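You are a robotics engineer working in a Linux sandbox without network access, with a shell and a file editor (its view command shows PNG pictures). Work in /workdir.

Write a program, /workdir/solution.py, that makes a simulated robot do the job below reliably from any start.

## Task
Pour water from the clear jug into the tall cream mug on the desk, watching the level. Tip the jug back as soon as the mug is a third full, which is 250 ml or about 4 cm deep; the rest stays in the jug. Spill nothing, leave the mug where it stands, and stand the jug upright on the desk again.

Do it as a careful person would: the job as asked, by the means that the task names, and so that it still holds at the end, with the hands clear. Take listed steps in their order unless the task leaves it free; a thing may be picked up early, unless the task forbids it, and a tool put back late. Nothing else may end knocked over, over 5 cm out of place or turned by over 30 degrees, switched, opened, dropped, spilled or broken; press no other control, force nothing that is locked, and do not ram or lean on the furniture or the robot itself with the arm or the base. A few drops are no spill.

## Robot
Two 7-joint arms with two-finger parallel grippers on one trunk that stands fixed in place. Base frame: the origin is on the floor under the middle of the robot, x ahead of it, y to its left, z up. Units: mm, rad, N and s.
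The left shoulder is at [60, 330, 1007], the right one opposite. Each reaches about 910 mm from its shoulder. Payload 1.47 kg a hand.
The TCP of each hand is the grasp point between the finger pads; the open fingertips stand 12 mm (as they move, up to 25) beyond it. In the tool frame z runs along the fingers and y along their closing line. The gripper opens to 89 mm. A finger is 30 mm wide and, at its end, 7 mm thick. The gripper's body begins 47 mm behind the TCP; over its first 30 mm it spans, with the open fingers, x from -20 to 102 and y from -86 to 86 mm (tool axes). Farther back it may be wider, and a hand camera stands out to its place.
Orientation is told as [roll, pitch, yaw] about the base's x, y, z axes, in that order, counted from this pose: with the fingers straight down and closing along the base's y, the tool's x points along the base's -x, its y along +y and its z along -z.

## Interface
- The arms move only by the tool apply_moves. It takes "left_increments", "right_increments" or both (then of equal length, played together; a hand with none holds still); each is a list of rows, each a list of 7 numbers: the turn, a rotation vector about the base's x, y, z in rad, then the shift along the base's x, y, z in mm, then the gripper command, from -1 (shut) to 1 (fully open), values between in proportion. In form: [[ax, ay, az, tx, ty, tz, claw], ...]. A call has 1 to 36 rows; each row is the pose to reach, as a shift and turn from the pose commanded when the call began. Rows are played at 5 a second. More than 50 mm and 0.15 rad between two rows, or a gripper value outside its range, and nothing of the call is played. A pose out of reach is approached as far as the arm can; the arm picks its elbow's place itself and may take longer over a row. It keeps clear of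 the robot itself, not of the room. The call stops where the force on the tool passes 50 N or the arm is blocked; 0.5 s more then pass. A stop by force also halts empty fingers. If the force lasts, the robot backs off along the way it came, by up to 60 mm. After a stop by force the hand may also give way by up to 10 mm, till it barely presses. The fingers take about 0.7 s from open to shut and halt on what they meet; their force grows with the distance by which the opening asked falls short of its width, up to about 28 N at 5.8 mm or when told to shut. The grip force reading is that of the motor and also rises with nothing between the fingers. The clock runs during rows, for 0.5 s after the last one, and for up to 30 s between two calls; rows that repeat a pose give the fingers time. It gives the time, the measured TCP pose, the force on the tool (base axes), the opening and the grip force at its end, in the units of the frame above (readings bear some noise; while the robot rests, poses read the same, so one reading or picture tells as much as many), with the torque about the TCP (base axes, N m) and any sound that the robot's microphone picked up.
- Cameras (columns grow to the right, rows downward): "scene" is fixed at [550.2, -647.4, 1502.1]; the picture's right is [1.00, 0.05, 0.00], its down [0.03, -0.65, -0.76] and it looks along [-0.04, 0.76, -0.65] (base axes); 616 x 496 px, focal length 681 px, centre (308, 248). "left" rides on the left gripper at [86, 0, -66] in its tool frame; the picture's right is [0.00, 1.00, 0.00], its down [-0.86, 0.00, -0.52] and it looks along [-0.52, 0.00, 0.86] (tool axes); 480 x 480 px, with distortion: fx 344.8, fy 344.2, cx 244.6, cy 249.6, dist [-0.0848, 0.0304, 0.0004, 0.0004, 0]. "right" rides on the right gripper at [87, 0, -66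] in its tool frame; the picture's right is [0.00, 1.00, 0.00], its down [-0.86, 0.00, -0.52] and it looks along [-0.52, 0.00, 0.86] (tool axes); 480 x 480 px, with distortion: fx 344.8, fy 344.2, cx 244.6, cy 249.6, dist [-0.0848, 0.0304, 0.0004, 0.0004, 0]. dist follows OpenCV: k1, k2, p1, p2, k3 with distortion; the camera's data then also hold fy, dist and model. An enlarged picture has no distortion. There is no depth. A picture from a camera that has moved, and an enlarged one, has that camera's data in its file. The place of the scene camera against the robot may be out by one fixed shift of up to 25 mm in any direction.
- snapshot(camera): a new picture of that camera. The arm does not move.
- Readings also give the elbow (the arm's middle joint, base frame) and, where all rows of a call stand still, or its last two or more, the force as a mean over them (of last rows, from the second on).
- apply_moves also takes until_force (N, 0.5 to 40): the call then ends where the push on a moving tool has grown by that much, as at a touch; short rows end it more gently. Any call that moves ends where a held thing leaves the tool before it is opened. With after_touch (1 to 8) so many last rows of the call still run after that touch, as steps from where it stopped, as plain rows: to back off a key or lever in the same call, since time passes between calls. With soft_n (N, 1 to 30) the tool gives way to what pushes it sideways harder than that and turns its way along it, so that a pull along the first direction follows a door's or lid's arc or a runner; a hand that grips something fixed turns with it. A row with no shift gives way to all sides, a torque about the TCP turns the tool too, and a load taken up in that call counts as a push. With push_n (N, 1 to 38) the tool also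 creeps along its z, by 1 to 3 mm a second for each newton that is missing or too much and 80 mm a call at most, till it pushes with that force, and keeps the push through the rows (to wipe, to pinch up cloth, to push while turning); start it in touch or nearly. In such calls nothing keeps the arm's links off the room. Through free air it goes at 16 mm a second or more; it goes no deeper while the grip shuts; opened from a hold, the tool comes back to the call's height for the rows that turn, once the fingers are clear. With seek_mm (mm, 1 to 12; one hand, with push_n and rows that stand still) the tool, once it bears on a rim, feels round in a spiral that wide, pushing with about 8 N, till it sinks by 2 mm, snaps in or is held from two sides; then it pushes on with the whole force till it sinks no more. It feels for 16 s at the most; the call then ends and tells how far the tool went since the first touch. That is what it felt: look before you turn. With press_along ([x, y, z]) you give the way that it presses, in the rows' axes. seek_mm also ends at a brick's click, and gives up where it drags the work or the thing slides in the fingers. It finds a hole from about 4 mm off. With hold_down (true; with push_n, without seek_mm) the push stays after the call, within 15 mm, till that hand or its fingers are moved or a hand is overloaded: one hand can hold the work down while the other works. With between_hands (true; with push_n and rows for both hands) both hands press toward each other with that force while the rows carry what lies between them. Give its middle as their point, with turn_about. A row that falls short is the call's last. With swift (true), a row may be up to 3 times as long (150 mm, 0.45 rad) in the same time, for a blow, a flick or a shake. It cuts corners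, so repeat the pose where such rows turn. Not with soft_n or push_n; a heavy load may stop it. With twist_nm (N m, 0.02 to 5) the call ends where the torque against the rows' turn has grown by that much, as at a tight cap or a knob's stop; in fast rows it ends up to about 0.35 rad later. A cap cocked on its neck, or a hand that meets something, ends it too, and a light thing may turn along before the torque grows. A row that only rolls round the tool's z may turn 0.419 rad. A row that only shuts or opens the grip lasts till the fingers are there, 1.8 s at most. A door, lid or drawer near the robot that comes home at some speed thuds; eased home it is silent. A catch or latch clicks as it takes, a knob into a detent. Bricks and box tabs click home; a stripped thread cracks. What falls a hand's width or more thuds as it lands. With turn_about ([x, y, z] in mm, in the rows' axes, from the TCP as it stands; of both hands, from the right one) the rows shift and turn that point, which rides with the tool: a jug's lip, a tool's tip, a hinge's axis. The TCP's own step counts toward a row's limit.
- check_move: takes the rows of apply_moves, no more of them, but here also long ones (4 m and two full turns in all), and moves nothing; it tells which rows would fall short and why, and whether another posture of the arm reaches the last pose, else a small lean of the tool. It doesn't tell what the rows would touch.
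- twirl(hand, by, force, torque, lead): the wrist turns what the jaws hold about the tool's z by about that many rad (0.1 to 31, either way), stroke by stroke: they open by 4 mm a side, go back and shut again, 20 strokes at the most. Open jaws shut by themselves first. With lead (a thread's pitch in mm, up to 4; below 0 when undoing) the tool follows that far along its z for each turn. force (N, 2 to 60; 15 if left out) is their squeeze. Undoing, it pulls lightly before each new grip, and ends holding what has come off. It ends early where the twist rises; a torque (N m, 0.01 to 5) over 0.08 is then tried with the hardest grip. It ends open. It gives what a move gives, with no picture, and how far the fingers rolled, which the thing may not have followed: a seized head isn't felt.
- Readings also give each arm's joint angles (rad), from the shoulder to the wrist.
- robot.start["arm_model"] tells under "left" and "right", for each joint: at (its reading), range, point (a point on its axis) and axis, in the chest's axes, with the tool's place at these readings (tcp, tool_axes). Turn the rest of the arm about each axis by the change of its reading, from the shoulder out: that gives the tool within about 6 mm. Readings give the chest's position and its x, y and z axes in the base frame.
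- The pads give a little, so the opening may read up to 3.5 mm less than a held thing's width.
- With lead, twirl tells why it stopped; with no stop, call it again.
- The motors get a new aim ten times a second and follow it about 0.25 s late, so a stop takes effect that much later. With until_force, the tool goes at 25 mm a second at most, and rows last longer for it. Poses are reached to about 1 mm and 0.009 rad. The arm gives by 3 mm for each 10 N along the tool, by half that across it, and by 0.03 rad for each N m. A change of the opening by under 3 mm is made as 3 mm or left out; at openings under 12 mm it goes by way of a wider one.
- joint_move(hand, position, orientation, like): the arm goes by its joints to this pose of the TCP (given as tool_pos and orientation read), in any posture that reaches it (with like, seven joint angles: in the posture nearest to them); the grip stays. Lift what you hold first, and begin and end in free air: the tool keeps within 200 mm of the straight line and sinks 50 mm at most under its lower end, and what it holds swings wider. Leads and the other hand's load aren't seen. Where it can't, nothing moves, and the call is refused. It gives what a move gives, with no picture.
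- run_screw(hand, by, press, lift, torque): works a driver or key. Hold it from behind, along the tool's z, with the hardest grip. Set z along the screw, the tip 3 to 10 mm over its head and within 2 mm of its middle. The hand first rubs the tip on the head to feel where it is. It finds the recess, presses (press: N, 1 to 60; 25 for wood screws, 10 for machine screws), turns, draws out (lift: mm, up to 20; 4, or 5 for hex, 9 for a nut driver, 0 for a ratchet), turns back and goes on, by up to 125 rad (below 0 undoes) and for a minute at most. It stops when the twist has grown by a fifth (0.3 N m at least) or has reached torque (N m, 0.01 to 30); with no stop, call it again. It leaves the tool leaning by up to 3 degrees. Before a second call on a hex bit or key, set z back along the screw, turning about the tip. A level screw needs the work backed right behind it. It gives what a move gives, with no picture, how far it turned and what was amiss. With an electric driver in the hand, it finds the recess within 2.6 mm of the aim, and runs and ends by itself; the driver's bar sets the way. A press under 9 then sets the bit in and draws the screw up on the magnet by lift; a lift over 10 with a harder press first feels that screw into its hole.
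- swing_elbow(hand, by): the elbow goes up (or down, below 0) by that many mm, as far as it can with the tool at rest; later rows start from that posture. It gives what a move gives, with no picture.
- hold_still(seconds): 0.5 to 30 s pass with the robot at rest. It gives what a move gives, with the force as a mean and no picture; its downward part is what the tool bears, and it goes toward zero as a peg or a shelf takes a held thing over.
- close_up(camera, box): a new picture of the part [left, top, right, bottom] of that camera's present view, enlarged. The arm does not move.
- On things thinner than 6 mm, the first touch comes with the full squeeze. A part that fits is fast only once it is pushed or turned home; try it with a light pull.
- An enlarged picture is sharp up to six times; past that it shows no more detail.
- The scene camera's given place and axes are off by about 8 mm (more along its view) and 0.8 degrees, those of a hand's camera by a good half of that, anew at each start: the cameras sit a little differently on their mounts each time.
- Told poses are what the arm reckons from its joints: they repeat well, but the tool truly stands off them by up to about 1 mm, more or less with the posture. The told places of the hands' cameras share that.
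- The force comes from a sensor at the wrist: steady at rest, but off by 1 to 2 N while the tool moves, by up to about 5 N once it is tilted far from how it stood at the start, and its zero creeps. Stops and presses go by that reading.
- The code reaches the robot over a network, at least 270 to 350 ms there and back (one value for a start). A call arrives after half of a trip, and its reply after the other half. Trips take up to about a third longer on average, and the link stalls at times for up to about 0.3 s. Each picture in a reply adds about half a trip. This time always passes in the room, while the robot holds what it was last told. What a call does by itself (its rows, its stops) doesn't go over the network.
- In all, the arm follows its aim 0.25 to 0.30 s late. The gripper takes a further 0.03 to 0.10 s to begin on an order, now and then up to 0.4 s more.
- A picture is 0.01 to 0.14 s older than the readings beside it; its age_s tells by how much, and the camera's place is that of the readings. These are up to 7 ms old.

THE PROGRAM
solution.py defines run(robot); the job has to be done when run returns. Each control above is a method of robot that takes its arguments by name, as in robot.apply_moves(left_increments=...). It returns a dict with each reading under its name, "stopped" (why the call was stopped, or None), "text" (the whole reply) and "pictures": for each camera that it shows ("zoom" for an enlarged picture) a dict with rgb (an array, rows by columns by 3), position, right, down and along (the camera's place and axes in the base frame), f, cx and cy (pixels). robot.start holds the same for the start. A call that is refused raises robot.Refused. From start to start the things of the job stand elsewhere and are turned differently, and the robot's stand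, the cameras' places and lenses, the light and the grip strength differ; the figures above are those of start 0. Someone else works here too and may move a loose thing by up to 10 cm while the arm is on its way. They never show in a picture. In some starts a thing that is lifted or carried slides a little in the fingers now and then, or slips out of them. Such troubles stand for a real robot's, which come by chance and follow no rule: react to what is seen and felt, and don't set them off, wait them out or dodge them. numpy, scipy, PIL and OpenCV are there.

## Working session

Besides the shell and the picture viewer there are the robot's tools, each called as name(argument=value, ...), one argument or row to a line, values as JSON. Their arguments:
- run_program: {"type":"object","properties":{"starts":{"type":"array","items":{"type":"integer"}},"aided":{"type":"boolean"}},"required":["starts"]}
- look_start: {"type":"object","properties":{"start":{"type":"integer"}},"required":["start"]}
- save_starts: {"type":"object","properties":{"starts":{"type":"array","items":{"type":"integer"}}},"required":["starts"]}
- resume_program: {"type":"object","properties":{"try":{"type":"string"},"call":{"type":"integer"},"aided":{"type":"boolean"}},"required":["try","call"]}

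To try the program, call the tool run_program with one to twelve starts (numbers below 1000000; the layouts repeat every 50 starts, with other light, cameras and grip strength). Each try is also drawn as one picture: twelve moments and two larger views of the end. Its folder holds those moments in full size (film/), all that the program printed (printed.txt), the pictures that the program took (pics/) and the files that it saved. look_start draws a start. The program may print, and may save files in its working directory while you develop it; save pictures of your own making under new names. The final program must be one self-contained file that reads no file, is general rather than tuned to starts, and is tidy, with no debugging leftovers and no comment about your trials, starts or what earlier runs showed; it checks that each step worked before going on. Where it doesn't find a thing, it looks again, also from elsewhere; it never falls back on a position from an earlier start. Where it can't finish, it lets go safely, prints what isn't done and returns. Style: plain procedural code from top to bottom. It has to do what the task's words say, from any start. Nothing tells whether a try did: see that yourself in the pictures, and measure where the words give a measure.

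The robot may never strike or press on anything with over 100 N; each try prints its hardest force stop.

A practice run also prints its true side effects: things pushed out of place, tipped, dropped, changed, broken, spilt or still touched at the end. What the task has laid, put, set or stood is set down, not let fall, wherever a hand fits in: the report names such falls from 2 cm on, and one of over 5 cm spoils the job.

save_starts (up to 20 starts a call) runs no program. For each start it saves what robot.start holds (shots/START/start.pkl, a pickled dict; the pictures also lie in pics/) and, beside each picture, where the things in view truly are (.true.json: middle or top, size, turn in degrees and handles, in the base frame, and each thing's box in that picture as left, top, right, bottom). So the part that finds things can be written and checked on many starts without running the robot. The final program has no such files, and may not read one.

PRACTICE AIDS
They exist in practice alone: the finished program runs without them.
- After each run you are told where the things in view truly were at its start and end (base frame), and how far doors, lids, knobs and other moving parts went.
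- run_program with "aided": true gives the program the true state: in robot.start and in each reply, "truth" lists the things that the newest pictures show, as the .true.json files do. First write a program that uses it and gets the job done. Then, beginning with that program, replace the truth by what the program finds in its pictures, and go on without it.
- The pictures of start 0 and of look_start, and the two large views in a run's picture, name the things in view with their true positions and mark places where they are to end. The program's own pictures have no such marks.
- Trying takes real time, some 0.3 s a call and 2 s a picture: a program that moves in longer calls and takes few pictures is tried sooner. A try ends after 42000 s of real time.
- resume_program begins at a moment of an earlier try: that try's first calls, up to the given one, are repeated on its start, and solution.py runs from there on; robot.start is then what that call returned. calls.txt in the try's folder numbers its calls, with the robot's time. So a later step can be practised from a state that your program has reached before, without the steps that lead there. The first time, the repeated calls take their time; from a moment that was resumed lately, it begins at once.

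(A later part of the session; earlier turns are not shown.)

```bash
cd /workdir && sed -n 420,900p dev/main.py
```

```text
def volume_seen(s, rim, about):
    """The ml in the mug by the line where grey water meets the cream wall, looked for near about; or None."""
    expected = s["floor"] + about / ML_PER_MM
    heights, values = far_wall(rim, log_channel(rim["pic"], 0) - log_channel(rim["pic"], 2))
    height, rise = step_in(heights, values, expected - 12, expected + 12)
    if rise > 0.045:
        return max(height - s["floor"], 0) * ML_PER_MM
    return 0.0 if about < 30 else None


# ---------------------------------------------------------------- finding things

def rim_at(s, thing):
    return s[thing]["middle"]


def stand_of(rim):
    return rim["middle"] - RIM_HEIGHT["jug"] * Z, bearing(rim["axes"][:, 0])


def close_up_of(s, hand, thing):
    return take_picture(s, hand, rim_at(s, thing), 95)


def sight(s, hand, thing):
    """The thing's rim in a close-up of the place where it was last seen, or None."""
    return find_rim(close_up_of(s, hand, thing), thing, rim_at(s, thing), (30, 30))


def search(s, thing, hands):
    """Looks for the thing all over the desk, from one place after another."""
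    for shift in (0 * X, -130 * Y, 130 * Y, -90 * X):
        for hand in hands:
            move(s, hand, look_pose(hand, SURVEY_AT[hand] + shift, 560, 78 * DEG))
            rim = find_on_desk(take_picture(s, hand), thing)
            park(s, hand)
            if rim:
                return rim
        rim = find_on_desk(take_picture(s, "scene"), thing)
        if rim:
            return rim
    raise Trouble(f"the {thing} is not to be seen standing on the desk")


def view_of(s, hand, thing, distance, elevation):
    """A look pose for the thing, from farther back where the arm is too short."""
    poses = [look_pose(hand, rim_at(s, thing), distance + more, elevation - less * DEG)
             for more, less in ((0, 0), (50, 0), (100, 1), (150, 2), (200, 3), (250, 8), (300, 14))]
    return next((pose for pose in poses if wrist_distance(hand, pose) < WRIST_REACH), poses[-1])


def locate(s, hand, thing, distance, elevation, free_hands):
    """Takes a close look at the thing, following it if it has gone elsewhere. The hand stays there."""
    for _ in range(4):
        move(s, hand, view_of(s, hand, thing, distance, elevation))
        rim = sight(s, hand, thing)
        if rim:
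            s[thing] = rim
            return rim
        rim = find_on_desk(take_picture(s, hand), thing)
        if not rim:
            park(s, hand)
        s[thing] = rim or search(s, thing, free_hands)
    raise Trouble(f"no clear view of the {thing}")


def calibrate(s, hand, thing):
    """Finds how far the camera sits off its told place, from three differently rolled views of a rim."""
    for _ in range(3):
        rims = [locate(s, hand, thing, 340, 70 * DEG, HANDS)]
        for roll in (-35 * DEG, 35 * DEG):
            if try_move(s, hand, look_pose(hand, rim_at(s, thing), 340, 68 * DEG, roll)):
                rims.append(sight(s, hand, thing))
        if len(rims) < 3 or not all(rims):
            continue
        system = np.vstack([np.hstack([-camera_axes(rim["pic"]), np.eye(3)[:, :2]]) for rim in rims])
        seen = np.concatenate([rim["by_size"] - rim_at(s, thing)[2] * Z for rim in rims])
        answer = np.linalg.lstsq(system, seen, rcond=None)[0]
        if np.abs(system @ answer - seen).max() < 3.0:
            s["camera_error"][hand] = s["camera_error"][hand] + answer[:3]
            s[thing] = dict(rims[0], middle=np.r_[answer[3:], rim_at(s, thing)[2]])
            break
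    park(s, hand)


def find_desk(s):
    for shift in (0 * X, 100 * Y, 80 * X + 100 * Y):
        move(s, "left", look_pose("left", SURVEY_AT["left"] + shift, 560, 78 * DEG))
        corner = find_desk_corner(take_picture(s, "left"))
        if corner is not None:
            park(s, "left")
            return corner
    raise Trouble("the desk's corner is not to be seen")


def survey(s):
    raise_arms(s)
    s["corner"] = find_desk(s)
    pics = {hand: take_picture(s, hand) for hand in HANDS}
    for hand, thing in (("right", "jug"), ("left", "mug")):
        s[thing] = find_on_desk(pics[hand], thing) or find_on_desk(pics[OTHER[hand]], thing) or search(s, thing, HANDS)
    calibrate(s, "left", "mug")
    calibrate(s, "right", "jug")


def look_again(s, thing):
    hand = min(HANDS, key=lambda hand: apart(rim_at(s, thing), SHOULDER[hand]))
    locate(s, hand, thing, 360, 70 * DEG, HANDS)
    park(s, hand)


def jug_is_in_place(s, pic):
    """Whether the picture shows the jug's rim where it was last seen."""
    rim = fit_rim(pic, "jug", rim_at(s, "jug"), s["jug"]["axes"])
    return rim["seen"] > 0.35 and apart(rim["middle"], rim_at(s, "jug")) < 7


def mug_has_moved(s, pic):
    """Whether the picture shows the mug away from where it was last seen."""
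    rim = find_on_desk(pic, "mug")
    moved = rim and apart(rim["middle"], rim_at(s, "mug")) > 20
    if moved:
        s["mug"] = rim
    return moved


# ---------------------------------------------------------------- planning

def tipped(stand, tilt):
    """The jug's pose when it is rolled from its stand onto the foot's edge under the spout."""
    upright = turn(Z, stand[1])
    axes = upright @ turn(Y, -tilt)
    return stand[0] + upright @ (FOOT_EDGE - FOOT_EDGE[2] * tilt * X) - axes @ FOOT_EDGE, axes


def hanging(lip, yaw, tilt):
    axes = turn(Z, yaw) @ turn(Y, -tilt)
    return lip - axes @ LIP, axes


def pouring(s, yaw, tilt):
    """The jug's pose with its lip just above the mug's mouth; higher while the tilt is small."""
    return hanging(rim_at(s, "mug") + 17 * spoke(yaw) + (14 + 1.6 * max(0, 69 - tilt / DEG)) * Z, yaw, tilt)


def aloft(jug):
    """The pose straight above this one in which the jug is carried, high enough to pass over the mug."""
    place, axes = hanging(jug[0] + jug[1] @ LIP, bearing(jug[1][:, 1]) - 90 * DEG, CARRY_TILT)
    return np.r_[place[:2], CARRY_HEIGHT], axes


def on_handle(hand, jug, slid=np.zeros(3)):
    """The hand's pose on the handle of a jug in this pose."""
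    forward = -SIDE[hand] * Y
    grip = turn(Y, 3 * DEG) @ np.column_stack([Z, np.cross(forward, Z), forward])
    return jug[0] + jug[1] @ (HANDLE - slid), jug[1] @ grip


def beside_handle(hand, stand):
    pose = on_handle(hand, tipped(stand, 0))
    return shifted(pose, -70 * pose[1][:, 2])


def placed(balls, pose):
    return np.column_stack([pose[0] + balls[:, :3] @ pose[1].T, balls[:, 3]])


def balls_of(jugs, hands):
    return np.vstack([placed(JUG_BALLS, jug) for jug in jugs] + [placed(HAND_BALLS, pose) for pose in hands])


def room_to_furniture(s, balls):
    x, y, z = (balls[:, :3] - s["corner"]).T
    gaps = [np.linalg.norm([np.maximum(x0 - x, 0), y - np.clip(y, y0, y1), z - np.clip(z, z0, z1)], axis=0)
            for x0, y0, y1, z0, z1 in FURNITURE]
    return np.min(gaps - balls[:, 3])


def room_to_mug(s, balls):
    offset = balls[:, :3] - rim_at(s, "mug")
    beside = np.maximum(np.hypot(offset[:, 0], offset[:, 1]) - MUG_REACH, 0)
    return np.min(np.hypot(beside, np.maximum(offset[:, 2], 0)) - balls[:, 3])


def handle_yaw(hand, place, inward):
    """The jug's yaw at which the hand comes at it from its shoulder, turned inward by so much."""
    return bearing(place - SHOULDER[hand]) + SIDE[hand] * (90 * DEG - inward)


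def pour_poses(s, hand, yaw):
    jugs = [pouring(s, yaw, tilt) for tilt in (READY_TILT, 75 * DEG, LAST_TILT)]
    jugs.insert(0, aloft(jugs[0]))
    return jugs, [on_handle(hand, jug) for jug in jugs]


def choose_pour(s, hand):
    """How awkward it is to pour with this hand and the jug's yaw for it, or None."""
    options = []
    for inward in np.arange(-60, 31, 5) * DEG:
        yaw = handle_yaw(hand, rim_at(s, "mug"), inward)
        jugs, hands = pour_poses(s, hand, yaw)
        room = room_to_furniture(s, balls_of(jugs, hands))
        stretch = max(wrist_distance(hand, pose) for pose in hands)
        if room > -5 and stretch < WRIST_REACH + 15:
            options.append((abs(inward) / DEG + 3 * max(0, 30 - room) + max(0, stretch - 570), yaw, hands))
    options.sort(key=lambda option: option[0])
    return next(((cost, yaw) for cost, yaw, hands in options[:6] if in_reach(s, hand, hands)), None)


def stand_poses(hand, stand):
    jugs = [tipped(stand, tilt) for tilt in (0, CARRY_TILT / 2, CARRY_TILT)]
    jugs.append(aloft(jugs[-1]))
    beside = beside_handle(hand, stand)
    return jugs, [shifted(beside, 200 * Z), beside] + [on_handle(hand, jug) for jug in jugs]


def stand_suits(s, hand, stand, spare):
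    """Whether the hand can take and tip the jug on this stand, with so many mm to spare."""
    place, yaw = stand
    inward = SIDE[hand] * wrapped(handle_yaw(hand, place, 0) - yaw)
    foot_edge = place + FOOT_EDGE[0] * spoke(yaw) - s["corner"]
    if not -35 * DEG < inward < 50 * DEG or foot_edge[0] < 15 + spare or foot_edge[1] < MOUSE_MAT + spare:
        return False
    jugs, hands = stand_poses(hand, stand)
    balls = balls_of(jugs, hands)
    distances = [wrist_distance(hand, pose) for pose in hands]
    return (min(room_to_mug(s, balls), room_to_furniture(s, balls)) > 5 + spare
            and 310 + spare < min(distances) and max(distances) < WRIST_REACH - spare
            and in_reach(s, hand, hands))


def free_places(s, near):
    """Places on the bare desk, on the same side of the mug as near, where the jug can be turned; the nearest first."""
    mug = rim_at(s, "mug")
    places = [s["corner"] + [x, y, 0] for x in (80, 105, 130, 155) for y in np.arange(MOUSE_MAT + 75, -150, 25)]
    places = [place for place in places
              if apart(place, mug) > MUG_REACH + 130 and (place[1] < mug[1]) == (near[1] < mug[1])]
    return sorted(places, key=lambda place: apart(place, near))


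def stands_for(s, hand, near):
    """Roomy stands for this hand, the nearest first."""
    for place in free_places(s, near):
        stands = [(place, handle_yaw(hand, place, inward * DEG)) for inward in (10, -10, 30)]
        yield from islice((stand for stand in stands if stand_suits(s, hand, stand, 15)), 1)


def on_rim(stand, pinch):
    """The hand's pose for a pinch: its angle from the handle, the side its camera is on, and its lean."""
    angle, side, lean = pinch
    outward = spoke(stand[1] + angle)
    axes = np.column_stack([side * np.cross(outward, Z), -side * outward, -Z]) @ turn(Y, lean)
    return stand[0] + 47.5 * outward + (194 if lean else 184) * Z, axes


def way_of_jug(s, start, goal, by):
    """Stands that take the jug to the goal and turn it by so much, first clear of its neighbours; or None."""
    first_room = [room(s, balls_of([tipped(start, 0)], [])) for room in (room_to_mug, room_to_furniture)]
    for lead in (0.0, 0.5, 1.0):
        clear = start[0] + lead * (goal - start[0])
        way = [start] + [(clear + share * (goal - clear), start[1] + share * by) for share in np.linspace(0, 1, 7)]
        balls = balls_of([tipped(stand, 0) for stand in way[1:]], [])
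        if room_to_mug(s, balls) >= min(first_room[0], 5) and room_to_furniture(s, balls) >= min(first_room[1], 5):
            return way
    return None


def choose_pinch(s, way):
    """The hand and its poses that take the jug along the way, or None."""
    options = []
    for pinch in product(np.array([-115, -90, -65, 65, 90, 115]) * DEG, (1, -1), (0, 30 * DEG)):
        poses = [on_rim(stand, pinch) for stand in way]
        poses = [shifted(poses[0], 110 * Z)] + poses + [shifted(poses[-1], 110 * Z)]
        for hand in HANDS if room_to_furniture(s, balls_of([], poses)) > 10 else ():
            twist = np.abs(np.unwrap([wrapped(bearing(axes[:, 0]) - bearing(place - SHOULDER[hand]))
                                      for place, axes in poses])).max()
            if twist < (60 if pinch[2] else 150) * DEG:
                stretch = max(wrist_distance(hand, pose) for pose in poses)
                cost = 0.3 * twist / DEG + max(0, stretch - 560) + 200 * pinch[2] + 0.3 * abs(abs(pinch[0]) / DEG - 90)
                if stretch < WRIST_REACH + 10:
                    options.append((cost, hand, poses))
    options.sort(key=lambda option: option[0])
    return next(((hand, poses) for _, hand, poses in options[:6]
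                 if in_reach(s, hand, [fingers_down(hand, poses[0][0])] + poses)), None)


def one_shift(s, start, goals):
    """The way, hand and poses that bring the jug to one of the goals with a single pinch, or None."""
    for place, yaw in goals:
        by = wrapped(yaw - start[1])
        for angle in (by, by - np.sign(by) * 2 * np.pi)[:1 + int(abs(by) > 120 * DEG)]:
            way = way_of_jug(s, start, place, angle)
            choice = way and choose_pinch(s, way)
            if choice:
                return way, *choice
    return None


def plan_shift(s, hand):
    """How many pinches bring the jug to a stand that suits this hand, and the first of them; or None."""
    start = stand_of(s["jug"])
    if stand_suits(s, hand, start, 0):
        return 0, None
    goals = list(islice(stands_for(s, hand, start[0]), 8))
    shift = one_shift(s, start, goals)
    if shift:
        return 1, shift
    places = sorted(free_places(s, start[0]), key=lambda place: apart(place, start[0]) + 3 * place[0])
    for stop in [(place, start[1] + by * DEG) for place in places[:8] for by in (0, -45, 45)]:
        shift = one_shift(s, start, [stop])
        if shift and one_shift(s, stop, goals[:3]):
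            return 2, shift
    return None


def plan(s):
    """The hand that is to pour, and the shift that the jug needs first, if any."""
    options = []
    for hand in HANDS:
        pour_choice = choose_pour(s, hand)
        shifts = pour_choice and plan_shift(s, hand)
        if shifts:
            options.append((pour_choice[0] + 50 * shifts[0], hand, shifts[1]))
    if not options:
        raise Trouble("neither hand can bring the jug to the mug")
    return min(options, key=lambda option: option[0])[1:]


# ---------------------------------------------------------------- the jug by its rim

def lower_until_standing(s, hand, empty):
    """Lowers the hand until the desk bears what it holds."""
    for _ in range(20):
        load = downward_force(s, hand) - empty
        if load < 2.0:
            return
        try_move(s, hand, shifted(s["aim"][hand], -np.clip(0.45 * load, 2, 5) * Z), 2.5)


def shift_jug(s, way, hand, poses):
    """Carries the jug by its rim, just clear of the desk, for as long as its whole weight hangs in the fingers."""
    above, *poses, _ = poses
    s["grip"][hand] = HALF_OPEN
    move(s, hand, fingers_down(hand, above[0] + 20 * Z))
    move(s, hand, above)
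    if not mug_has_moved(s, take_picture(s, OTHER[hand])):
        move(s, hand, shifted(poses[0], 70 * Z))
        if jug_is_in_place(s, take_picture(s, hand)) and try_move(s, hand, poses[0], 8, until_force=4):
            empty = downward_force(s, hand)
            if 2 < set_grip(s, hand, SHUT) < 14 and try_move(s, hand, shifted(poses[0], 18 * Z), 5):
                for stand, pose in zip(way[1:], poses[1:]):
                    if (downward_force(s, hand) - empty < 6
                            or not try_move(s, hand, shifted(pose, 18 * Z), 10, 0.11, until_force=8)):
                        break
                    s["jug"] = dict(s["jug"], middle=stand[0] + RIM_HEIGHT["jug"] * Z)
            lower_until_standing(s, hand, empty)
            set_grip(s, hand, HALF_OPEN)
    withdraw(s, hand)


# ---------------------------------------------------------------- the jug by its handle

def take_handle(s, hand, stand):
    """Shuts the fingers on the handle while the other hand watches. Tells whether it is held."""
    watcher = OTHER[hand]
    above, beside, grasp = stand_poses(hand, stand)[1][:3]
    s["grip"][hand] = HALF_OPEN
    move(s, hand, above)
    move(s, hand, shifted(beside, 130 * Z))
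    if not try_move(s, hand, beside, 8, until_force=5):
        return False
    move(s, watcher, view_of(s, watcher, "jug", 480, 62 * DEG))
    held = False
    if jug_is_in_place(s, close_up_of(s, watcher, "jug")) and try_move(s, hand, grasp, 8, until_force=4):
        s["empty"] = downward_force(s, hand)
        held = (11 < set_grip(s, hand, SHUT) < 22 and jug_is_in_place(s, close_up_of(s, watcher, "jug"))
                and not mug_has_moved(s, take_picture(s, watcher)))
    park(s, watcher)
    if not held:
        set_grip(s, hand, HALF_OPEN)
        move(s, hand, beside, 15)
    return held


def held_jug(s, hand):
    """The pose that the jug has in this hand, and its tilt."""
    place, tool = s["aim"][hand]
    axes = tool @ on_handle(hand, (np.zeros(3), np.eye(3)))[1].T
    return (place - axes @ HANDLE, axes), np.arctan2(axes[2, 0], axes[2, 2])


def carry(s, hand, jug, step=25.0, turn_step=0.07):
    move(s, hand, on_handle(hand, jug), step, turn_step)
    if s["reply"][hand + "_grip_width"] < 10:
        raise Trouble("the handle has slipped out of the fingers")


def lift_jug(s, hand, stand):
    """Rolls the jug onto its foot's edge and lifts it."""
    if not play(s, hand, [on_handle(hand, tipped(stand, share * CARRY_TILT)) for share in eased(30)]):
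        raise Trouble("the jug did not tip")
    carry(s, hand, shifted(tipped(stand, CARRY_TILT), 25 * Z), 8)
    if downward_force(s, hand) - s["empty"] < 6:
        raise Trouble("the jug did not come off the desk")
    carry(s, hand, aloft(tipped(stand, CARRY_TILT)))


def slide_in_hand(s, hand, jug):
    """How far the lip is off its place on a jug in this pose, in the jug's frame; None if it is not seen."""
    middle, to_lip = jug[0] + jug[1] @ (RIM_HEIGHT["jug"] * Z), LIP * [1, 1, 0]
    rim = find_rim(take_picture(s, OTHER[hand], middle, 100), "jug", middle, (30, 30), jug[1])
    return rim and (rim["by_size"] + rim["axes"] @ to_lip - middle) @ jug[1] - to_lip


def tilt_jug(s, hand, yaw, slid, start, end, rows):
    tilts = np.linspace(start, end, rows + 1)[1:]
    if not play(s, hand, [on_handle(hand, pouring(s, yaw, tilt), slid) for tilt in tilts]):
        raise Trouble("the jug could not be tilted")
    return end


def watch_level(s, watcher, about):
    """Looks into the mug. Gives whether it is still under the spout, and the volume seen or None."""
    rim = sight(s, watcher, "mug")
    if not rim or apart(rim["middle"], rim_at(s, "mug")) > 8:
        return False, None
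    return True, volume_seen(s, rim, about)


def pour(s, hand, yaw, slid):
    """Tilts the jug step by step, watching the level, and tips it back when that is reached or the mug has gone.

    The weight that the hand loses tells where to look for the level, and steadies its reading against waves.
    """
    weight_at_empty_mug = s["volume"] + ML_PER_N * downward_force(s, hand, 1.5)
    print("gauge %.0f" % weight_at_empty_mug)
    tilt, gain, in_place = READY_TILT, 0.0, True
    while in_place and tilt < LAST_TILT:
        missing = WANTED - s["volume"] - RUN_ON * gain
        if missing < RUN_ON * gain + 3:
            break
        portion = missing / max(1, round(missing / PORTION))
        step = np.clip((portion - (1 - AT_ONCE) * gain) / AT_ONCE, 0, 75) / ML_PER_DEG * DEG
        tilt = tilt_jug(s, hand, yaw, slid, tilt, tilt + step, 6)
        weight = -ML_PER_N * s["reply"][hand + "_ft_force"][2]
        in_place, seen = watch_level(s, OTHER[hand], weight_at_empty_mug - weight)
        if seen is not None:
            weight_at_empty_mug += 0.5 * (seen + weight - weight_at_empty_mug)
        gain = max(weight_at_empty_mug - weight - s["volume"], 0)
        s["volume"] = weight_at_empty_mug - weight
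        print("pour %.1f t %.1f load %.0f seen %s vol %.0f gain %.0f M %s" % (tilt / DEG, s["reply"]["time"], weight, seen and round(seen), s["volume"], gain, s["reply"][hand + "_moment"]))
    tilt_jug(s, hand, yaw, slid, tilt, READY_TILT, int((tilt - READY_TILT) / (2.5 * DEG)) + 1)
    weighed = weight_at_empty_mug - ML_PER_N * downward_force(s, hand, 1.5)
    seen = watch_level(s, OTHER[hand], weighed)[1]
    s["volume"] = weighed if seen is None else seen
    print("after load %.0f seen %s" % (weight_at_empty_mug - weighed, seen))


def fill_mug(s, hand):
    """Brings the lifted jug over the mug and pours, following the mug for as long as this hand reaches it."""
    watcher = OTHER[hand]
    for _ in range(4):
        choice = choose_pour(s, hand)
        if not choice:
            return
        yaw = choice[1]
        expected = rim_at(s, "mug")
        carry(s, hand, aloft(pouring(s, yaw, READY_TILT)))
        rim = locate(s, watcher, "mug", 500, 62 * DEG, [watcher])
        if apart(rim["middle"], expected) < 15:
            if s["floor"] is None:
                s["floor"] = floor_height(rim)
            raised = shifted(pouring(s, yaw, READY_TILT), 20 * Z)
            carry(s, hand, raised)
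            slid = slide_in_hand(s, hand, raised)
            print("floor", s["floor"], "slid", slid)
            if slid is None:
                slid = np.zeros(3)
            move(s, hand, on_handle(hand, pouring(s, yaw, READY_TILT), slid), 10)
            pour(s, hand, yaw, slid)
            carry(s, hand, aloft(held_jug(s, hand)[0]))
```

```bash
cd /workdir && sed -n 900,1000p dev/main.py; cat dev/wrap.py dev/track.py dev/nopour.py dev/mk.sh dev/ed.py; ls runs dev
```

```text
            carry(s, hand, aloft(held_jug(s, hand)[0]))
        park(s, watcher)
        if s["volume"] > ENOUGH:
            return


def touch_down(s, hand, stand):
    """Carries the jug to the stand and lowers it. Tells whether the edge of its foot has come to bear on the desk."""
    landing = tipped(stand, 40 * DEG)
    for jug in (aloft(held_jug(s, hand)[0]), aloft(landing), shifted(landing, 35 * Z)):
        if not try_move(s, hand, on_handle(hand, jug), 22, 0.06):
            return False
    try_move(s, hand, on_handle(hand, shifted(landing, -25 * Z)), 2.5, until_force=4)
    return bool(s["reply"]["stopped"])


def roll_upright(s, hand, stand):
    """Rolls the jug back onto its foot, keeping a part of its weight in the hand until it stands."""
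    jug, tilt = held_jug(s, hand)
    high = jug[0][2] - tipped(stand, tilt)[0][2]
    while tilt > -15 * DEG:
        load = downward_force(s, hand, 0.5) - s["empty"]
        if tilt < 3 * DEG and load < 1.5:
            return
        if tilt > 10 * DEG:
            high += np.clip(0.3 * (4 - load), -3, 3)
        tilt -= (7 if tilt > 10 * DEG else 2.5) * DEG
        if not try_move(s, hand, on_handle(hand, shifted(tipped(stand, tilt), high * Z)), 10, 0.05):
            return


def put_back(s, hand, stand):
    """Stands the jug up again, from wherever the hand holds it, and lets go of the handle."""
    jug = held_jug(s, hand)[0]
    if (jug[0] + jug[1] @ FOOT_EDGE)[2] < DESK + 12:
        if s["reply"][hand + "_grip_width"] > 10:
            roll_upright(s, hand, stand)
    elif downward_force(s, hand) - s["empty"] > 4:
        carry(s, hand, aloft(jug))
        park(s, OTHER[hand])
        stands = chain([stand] if stand_suits(s, hand, stand, -5) else [], islice(stands_for(s, hand, stand[0]), 3), [stand])
        stand = next((stand for stand in stands if touch_down(s, hand, stand)), None)
        if not stand:
            raise Trouble("the jug found no footing on the desk")
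        roll_upright(s, hand, stand)
        s["jug"] = dict(s["jug"], middle=stand[0] + RIM_HEIGHT["jug"] * Z)
    set_grip(s, hand, HALF_OPEN)
    place, axes = s["aim"][hand]
    move(s, hand, (place - 70 * axes[:, 2], axes), 15)


def pour_with(s, hand):
    """One go at taking the jug, pouring and standing it up again."""
    stand = stand_of(s["jug"])
    if take_handle(s, hand, stand):
        try:
            lift_jug(s, hand, stand)
            fill_mug(s, hand)
        except Trouble as trouble:
            print(f"Putting the jug back, since {trouble}.")
        put_back(s, hand, stand)
    withdraw(s, hand)


# ---------------------------------------------------------------- the job

def clear_hands(s):
    """Parks both hands after a step has gone wrong; one that has the jug stands it up first."""
    for hand in HANDS:
        if s["grip"][hand] == SHUT:
            put_back(s, hand, stand_of(s["jug"]))
        withdraw(s, hand)


def run(robot):
    s = {"robot": robot, "reply": robot.start, "volume": 0.0, "floor": None,
         "aim": {hand: measured_pose(robot.start, hand) for hand in HANDS},
         "grip": {hand: OPEN for hand in HANDS},
         "camera_error": {camera: np.zeros(3) for camera in HANDS + ("scene",)}}
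    try:
        survey(s)
        for _ in range(10):
            hand, shift = plan(s)
            try:
                if shift:
                    shift_jug(s, *shift)
                else:
                    pour_with(s, hand)
            except Trouble as trouble:
                print(f"Beginning anew, since {trouble}.")
                clear_hands(s)
            look_again(s, "mug")
            look_again(s, "jug")
            if s["volume"] > ENOUGH:
                print(f"Done: the mug holds about {s['volume']:.0f} ml and the jug stands on the desk.")
                return
        raise Trouble("the jug could not be brought to the mug")
    except (Trouble, robot.Refused) as trouble:
        print(f"Not done, since {trouble}. The mug holds about {s['volume']:.0f} of {WANTED:.0f} ml.")


# ---- development wrapper
import pickle, traceback
np.set_printoptions(precision=1, suppress=True, linewidth=200)
_LOG = []
_TRUTH = {}
_STAGE = ["start"]
class _Proxy:
    def __init__(self, robot): self._r = robot; self.start = robot.start; self.Refused = robot.Refused
    def __getattr__(self, name):
        def call(**kw):
            r = getattr(self._r, name)(**kw)
            for t in r.get("truth", []): _TRUTH[t["name"]] = t
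            if name != "check_move": _LOG.append(("%03d_%s" % (len(_LOG), _STAGE[-1]), r))
            if (r.get("stopped") and _STAGE[-1] != "put_back") or (name != "check_move" and "out of reach" in r["text"]):
                print("   !", _STAGE[-1], len(_LOG), str(r.get("stopped"))[:90], [l[:150] for l in r["text"].split("\n") if "reach" in l])
            for l in r["text"].split("\n"):
                if l.startswith("sound") or "heard" in l: print("   ~", _STAGE[-1], l[:120])
            return r
        return call
def _err(s):
    out = ""
    if "water jug" in _TRUTH and "jug" in s:
        t = _TRUTH["water jug"]; a = t["yaw"] * DEG
        if t["tilt"] < 3: out += " jug err %s %.1f" % ((rim_at(s, "jug") - t["centre"] + 26.5 * spoke(a))[:2], wrapped(stand_of(s["jug"])[1] - a) / DEG)
        else: out += " jug tilt %d" % t["tilt"]
    if "mug" in _TRUTH and "mug" in s:
        t = _TRUTH["mug"]; out += " mug err %s" % (rim_at(s, "mug") - t["centre"] + 20 * spoke(t["yaw"] * DEG))[:2]
    return out
def _traced(name):
    f = globals()[name]
    def g(s, *a):
        _STAGE.append(name)
        try: r = f(s, *a)
        finally: _STAGE.pop()
        extra = " corner %s" % s["corner"][:2] if name == "survey" else ""
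        if name == "shift_jug": extra = " by %s%s to %s %.0f" % (a[1], " lean" if a[2][0][1][2, 2] > -0.99 else "", a[0][-1][0][:2], wrapped(a[0][-1][1]) / DEG)
        if name == "take_handle": extra = " " + a[0]
        if name == "look_again" and a[0] == "mug": return r
        print("%.0f" % s["reply"]["time"], name, r if isinstance(r, bool) else "", _err(s) + extra)
        return r
    globals()[name] = g
for _n in ("survey", "search", "shift_jug", "take_handle", "pour", "put_back", "look_again"): _traced(_n)
_run = run
def run(robot):
    try: _run(_Proxy(robot))
    except Exception: print(traceback.format_exc()[-900:])
    pickle.dump(_LOG, open("log.pkl", "wb"))

_play = play
def play(s, hand, poses, **options):
    ok = _play(s, hand, poses, **options)
    if s["grip"][hand] == SHUT and s["reply"][hand + "_grip_width"] > 11 and s["volume"] == 0:
        jug, tilt = held_jug({"aim": {hand: measured_pose(s["reply"], hand)}}, hand)
        r = s["robot"].snapshot(camera=OTHER[hand])
        for t in r.get("truth", []):
            if t["name"] == "water jug":
                print("   t %.0f tilt %.0f  d_tilt %.1f d_yaw %.1f d_handle" % (s["reply"]["time"], tilt / DEG, t["tilt"] - tilt / DEG, wrapped((t["yaw"] + 90) * DEG - bearing(jug[1][:, 1])) / DEG),
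                      (t["handles"][0] - jug[0]) @ jug[1] - [106.5, 0, 134], "centre", (t["centre"] - jug[0]) @ jug[1] - [26.5, 0, 105])
    return ok


def pour(s, hand, yaw, slid):
    print("load %.0f" % (ML_PER_N * (downward_force(s, hand, 1.5) - s["empty"])), "level", watch_level(s, OTHER[hand], 0),
          "reach", in_reach(s, hand, [on_handle(hand, pouring(s, yaw, t * DEG), slid) for t in range(60, 101, 5)]))
    s["volume"] = 250.0
cd /workdir && cat dev/main.py $1 dev/wrap.py > solution.py
import re
class Ed:
    def __init__(s,p='dev/main.py'): s.p=p; s.t=open(p).read()
    def rep(s,a,b,n=1):
        assert s.t.count(a)>=1,a
        assert n==0 or s.t.count(a)==n,(a,s.t.count(a))
        s.t=s.t.replace(a,b)
    def func(s,name,new):
        m=re.search(r'^def %s\(.*?(?=^def |^# -----|\Z)'%name,s.t,re.S|re.M); assert m,name
        s.t=s.t[:m.start()]+(new.strip('\n')+'\n\n\n' if new else '')+s.t[m.end():]
    def save(s): open(s.p,'w').write(s.t.rstrip('\n')+'\n')
dev:
base.py
corners.json
e1.py
e2.py
e3.py
e4.py
e5.py
e6.py
e7.py
ed.py
edges.json
kin.py
lv.py
main.py
main_v1.py
mk.sh
nopour.py
plan.py
see.py
t1.py
t2.py
t3.py
t4.py
t5.py
t6.py
t7.py
t8.py
tab2.py
tr.py
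track.py
util.py
v.py
wr.py
wrap.py
x1.py
x2.py

runs:
002_start1
004_start0
005_start4
006_start16
007_start6
008_start16
009_start16
010_start1
010_start10
010_start13
010_start18
010_start21
010_start22
010_start5
010_start9
011_start3
012_start3
013_start6
014_start0
014_start1
014_start13
014_start19
014_start2
014_start21
014_start25
014_start9
015_start13
015_start21
015_start25
015_start9
016_start13
017_start21
```

```bash
cd /workdir && cat dev/plan.py dev/kin.py dev/util.py dev/tr.py dev/v.py dev/lv.py; cat dev/x2.py
```

```text
import sys; sys.path.insert(0,'dev')
import main,time,json
from main import *
from tab2 import layouts
np.set_printoptions(precision=0,suppress=True)
main.in_reach=lambda *a:True
C=json.load(open('dev/corners.json'))
def sim(j,a,m,corner):
    s={'corner':np.r_[corner,740.],'mug':{'middle':np.r_[m,875]},'jug':{'middle':np.r_[j,949],'axes':turn(Z,a)}}
    out=''
    for k in range(5):
        try:
            hand,shift=plan(s)
            if not shift:
                yaw=choose_pour(s,hand)[1]; jugs,hands=pour_poses(s,hand,yaw)
                out+=' POUR %s inward %.0f room %.0f stretch %.0f'%(hand,SIDE[hand]*wrapped(handle_yaw(hand,rim_at(s,'mug'),0)-yaw)/DEG,room_to_furniture(s,balls_of(jugs,hands)),max(wrist_distance(hand,p) for p in hands)); return k,out
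            way,h,poses=shift
            out+=' | %s -> %s %.0f%s'%(h[0],way[-1][0][:2],way[-1][1]/DEG,' lean' if poses[0][1][2,2]>-0.99 else '')
            s['jug']={'middle':way[-1][0]+209*Z,'axes':turn(Z,way[-1][1])}
        except Trouble as t: return -1,out+' TROUBLE '+str(t)
    return -1,out+' LOOP'
if __name__=='__main__':
  for k,(j,a,m,b) in layouts().items():
    t=time.time(); o=sim(j,a,m,C[str(k)])[1]
    print(k,C[str(k)],j,round(a/DEG),m,o,'%.1fs'%(time.time()-t))

def rot(axis, angle):
    x, y, z = axis
    K = np.array([[0, -z, y], [z, 0, -x], [-y, x, 0]])
    return np.eye(3) + np.sin(angle) * K + (1 - np.cos(angle)) * K @ K

def arm_of(start, hand):
    m = start["arm_model"][hand]
    C, c = np.array(start["chest axes"], float).T, np.array(start["chest position"], float)
    return {"at": np.array(m["at"]), "range": np.array(m["range"]), "point": np.array(m["point"]) @ C.T + c,
            "axis": np.array([unit(C @ a) for a in m["axis"]]), "tcp": C @ m["tcp"] + c,
            "axes": Rot.from_matrix(C @ np.array(m["tool_axes"]).T).as_matrix()}

def forward(arm, q):
    R, t = np.eye(3), np.zeros(3)
    points, axes = np.zeros((7, 3)), np.zeros((7, 3))
    for i in range(7):
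        p = arm["point"][i]
        points[i], axes[i] = R @ p + t, R @ arm["axis"][i]
        Q = rot(arm["axis"][i], q[i] - arm["at"][i])
        t, R = R @ (p - Q @ p) + t, R @ Q
    return R @ arm["tcp"] + t, R @ arm["axes"], points, axes

def solve(arm, p, R, q, steps=40, pull=0.0, margin=0.1):
    q = np.array(q, float); lo, hi = arm["range"][:, 0] + margin, arm["range"][:, 1] - margin
    for k in range(steps):
        tp, tR, points, axes = forward(arm, q)
        e = np.concatenate([(p - tp) / 300, Rot.from_matrix(R @ tR.T).as_rotvec()])
        if np.abs(e).max() < 2e-3: return q
        J = np.vstack([np.cross(axes, tp - points).T / 300, axes.T])
        Ji = J.T @ np.linalg.inv(J @ J.T + 1e-3 * np.eye(6))
        dq = Ji @ e
        q = np.clip(q + dq * min(1, 0.4 / np.abs(dq).max()), lo, hi)
    return None
import pickle, json, numpy as np, cv2
from PIL import Image
def project(cam, P):
    P=np.asarray(P,float); d=P-cam['position']
    z=d@cam['along']; x=d@cam['right']/z; y=d@cam['down']/z
    if 'dist' in cam and cam['dist'] is not None:
        k1,k2,p1,p2,k3=cam['dist']; r2=x*x+y*y; g=1+k1*r2+k2*r2*r2+k3*r2**3
        x,y=x*g+2*p1*x*y+p2*(r2+2*x*x), y*g+p1*(r2+2*y*y)+2*p2*x*y
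    return np.stack([cam['cx']+cam['f']*x, cam['cy']+cam.get('fy',cam['f'])*y],-1)
def rectify(cam,o,u,v,ur,vr,s=4,grid=10):
    a=np.arange(ur[0],ur[1],1/s); b=np.arange(vr[1],vr[0],-1/s)
    P=np.asarray(o,float)+a[None,:,None]*np.asarray(u,float)+b[:,None,None]*np.asarray(v,float)
    q=project(cam,P).astype(np.float32)
    im=cv2.remap(cam['rgb'],q[...,0],q[...,1],cv2.INTER_CUBIC)
    if grid:
        for x in range(int(np.ceil(ur[0]/grid))*grid,int(ur[1]),grid):
            for y in range(int(np.ceil(vr[0]/grid))*grid,int(vr[1]),grid):
                cv2.circle(im,(int((x-ur[0])*s),int((vr[1]-y)*s)),2 if x%50==0 or y%50==0 else 1,(0,255,255) if x%50==0 or y%50==0 else (0,255,0),-1)
            if x%50==0: cv2.putText(im,str(x),(int((x-ur[0])*s),12),0,0.45,(255,255,0),1)
        for y in range(int(np.ceil(vr[0]/50))*50,int(vr[1]),50): cv2.putText(im,str(y),(0,int((vr[1]-y)*s)),0,0.45,(255,255,0),1)
    return im
def save(im,n='pics/m.png'): Image.fromarray(im).save(n)
def sheet(ims,cols,size=None,n='pics/m.png'):
    if size: ims=[cv2.resize(i,size,interpolation=cv2.INTER_AREA) for i in ims]
    h=max(i.shape[0] for i in ims); w=max(i.shape[1] for i in ims); rows=(len(ims)+cols-1)//cols
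    W=np.zeros((rows*h,cols*w,3),np.uint8)
    for k,i in enumerate(ims): W[(k//cols)*h:(k//cols)*h+i.shape[0],(k%cols)*w:(k%cols)*w+i.shape[1]]=i
    save(W,n)
def load(run): return pickle.load(open(f'{run}/log.pkl','rb'))
import sys; sys.path.insert(0,'dev')
from util import load
from main import *
np.set_printoptions(precision=2,suppress=True,linewidth=200)
run,hand=sys.argv[1:3]; L=load(run)
a,b=map(int,sys.argv[3:5]) if len(sys.argv)>3 else (0,len(L))
for t,r in L[a:b]:
    if hand+'_tool_pos' in r and not r.get('pictures') and (len(sys.argv)>3 or (11<r[hand+'_grip_width']<22 and 'put_back' not in t)):
        pose=measured_pose(r,hand); jug,tilt=held_jug({'aim':{hand:pose}},hand)
        print(t[:9],'%.0f %s tilt %.1f roll %.1f w %.1f gf %.0f F %s Mt %s q %s'%(r['time'],pose[0].round().astype(int),tilt/DEG,np.arcsin(jug[1][2,1])/DEG,r[hand+'_grip_width'],r[hand+'_finger_force'],np.round(r.get(hand+'_mean force',r[hand+'_ft_force']),1),np.array(r[hand+'_moment'])@pose[1],np.round(r[hand+'_joint angles'],1)))
import sys; sys.path.insert(0,'dev')
from util import *
run=sys.argv[1]; cols=int(sys.argv[2]); tags=sys.argv[3:]
L=load(run)
ims=[]
for t,r in L:
    if (not tags and t!='start') or t in tags or any(x.endswith('*') and t.startswith(x[:-1]) for x in tags):
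        for c,p in r.get('pictures',{}).items():
            im=p['rgb'].copy(); cv2.putText(im,t,(5,15),0,0.5,(255,255,0),1); ims.append(im)
sheet(ims,cols)
import sys; sys.path.insert(0,'dev')
from main import *
from util import load,sheet
import os
def strips(run,last=12):
    L=load(run); ims=[]; m=None
    for t,r in L:
        for x in r.get('truth',[]):
            if x['name']=='mug': m=np.array(x['centre'])-20*spoke(x['yaw']*DEG); m[2]=875
        if 'zoom' in r.get('pictures',{}) and any(k in t for k in ('pour','fill_mug','look_again')):
            pic=r['pictures']['zoom']
            rim=find_on_desk(pic,'mug') if m is None else find_rim(pic,'mug',m,(30,30))
            if not rim: continue
            m=rim['middle']
            p=dict(pic,position=pic['position']+rim['middle']-rim['by_size'])
            h=np.arange(90,-10,-0.25); ways=spoke(bearing(m-p['position'])+np.arange(-60,60,0.75)*DEG)
            W=m+MUG_BORE*ways+(h-135)[:,None,None]*Z
            im=np.nan_to_num(np.dstack([sample(p,pic['rgb'][...,c].astype(np.float32),W) for c in range(3)]))
            im=np.clip(im*150/im[150:,40:120].mean(),0,255).astype(np.uint8)
            for k in range(0,90,10): cv2.putText(im,str(k),(0,int((90-k)*4)+4),0,0.35,(255,255,0),1); im[int((90-k)*4),18:26]=(0,255,0)
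            cv2.putText(im,t[:8],(40,20),0,0.5,(255,0,0),2)
            ims.append(np.vstack([cv2.resize(pic['rgb'],(160,160),interpolation=cv2.INTER_AREA),im]))
    return ims[:1]+ims[-(last-1):]
if __name__=='__main__':
    n=int(sys.argv[1])
    ims=sum([strips(r,n) for r in sys.argv[2:]],[])
    sheet(ims,12)
Rot=Rotation

def rot(axis, angle):
    x, y, z = axis
    K = np.array([[0, -z, y], [z, 0, -x], [-y, x, 0]])
    return np.eye(3) + np.sin(angle) * K + (1 - np.cos(angle)) * K @ K

def arm_of(start, hand):
    m = start["arm_model"][hand]
    C, c = np.array(start["chest axes"], float).T, np.array(start["chest position"], float)
    return {"at": np.array(m["at"]), "range": np.array(m["range"]), "point": np.array(m["point"]) @ C.T + c,
            "axis": np.array([unit(C @ a) for a in m["axis"]]), "tcp": C @ m["tcp"] + c,
            "axes": Rot.from_matrix(C @ np.array(m["tool_axes"]).T).as_matrix()}

def forward(arm, q):
    R, t = np.eye(3), np.zeros(3)
    points, axes = np.zeros((7, 3)), np.zeros((7, 3))
    for i in range(7):
        p = arm["point"][i]
        points[i], axes[i] = R @ p + t, R @ arm["axis"][i]
        Q = rot(arm["axis"][i], q[i] - arm["at"][i])
        t, R = R @ (p - Q @ p) + t, R @ Q
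    return R @ arm["tcp"] + t, R @ arm["axes"], points, axes

def solve(arm, p, R, q, steps=40, pull=0.0, margin=0.1):
    q = np.array(q, float); lo, hi = arm["range"][:, 0] + margin, arm["range"][:, 1] - margin
    for k in range(steps):
        tp, tR, points, axes = forward(arm, q)
        e = np.concatenate([(p - tp) / 300, Rot.from_matrix(R @ tR.T).as_rotvec()])
        if np.abs(e).max() < 2e-3: return q
        J = np.vstack([np.cross(axes, tp - points).T / 300, axes.T])
        Ji = J.T @ np.linalg.inv(J @ J.T + 1e-3 * np.eye(6))
        dq = Ji @ e
        q = np.clip(q + dq * min(1, 0.4 / np.abs(dq).max()), lo, hi)
    return None

def run(robot):
    s = {"robot": robot, "reply": robot.start, "aim": {hand: measured_pose(robot.start, hand) for hand in HANDS}, "grip": {hand: OPEN for hand in HANDS}}
    raise_arms(s)
    arm = arm_of(robot.start, "left")
    for x, y, inward in ((730, 0, 10), (730, 0, -10), (730, 0, -30), (735, 40, 30), (730, -40, 0), (735, 100, 45), (735, 120, 10)):
        h = np.array([x, y, 740.]); yaw = handle_yaw("left", h - 106 * spoke(handle_yaw("left", h, inward * DEG)), inward * DEG)
        pose = on_handle("left", tipped((h - 106.5 * spoke(yaw), yaw), 0))
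        s["grip"]["left"] = HALF_OPEN
        move(s, "left", shifted(pose, 200 * Z - 70 * pose[1][:, 2])); move(s, "left", shifted(pose, 10 * Z), 20)
        for down in range(0, 75, 5):
            ok = try_move(s, "left", shifted(pose, -down * Z), 3, until_force=4)
            m = measured_pose(s["reply"], "left")
            off = np.linalg.norm(turn_between(m, pose)) * 247
            if not ok or m[0][2] - (pose[0][2] - down) > 2 or off > 3.5: break
        p, R, pts, ax = forward(arm, s["reply"]["left_joint angles"])
        print(inward, "down", down, ok, round(off, 1), "wrist", pts[5] - [485, 0, 740], "axis6", ax[5], "axis5", ax[4], "q5,6", s["reply"]["left_joint angles"][4:6])
        withdraw(s, "left")
```

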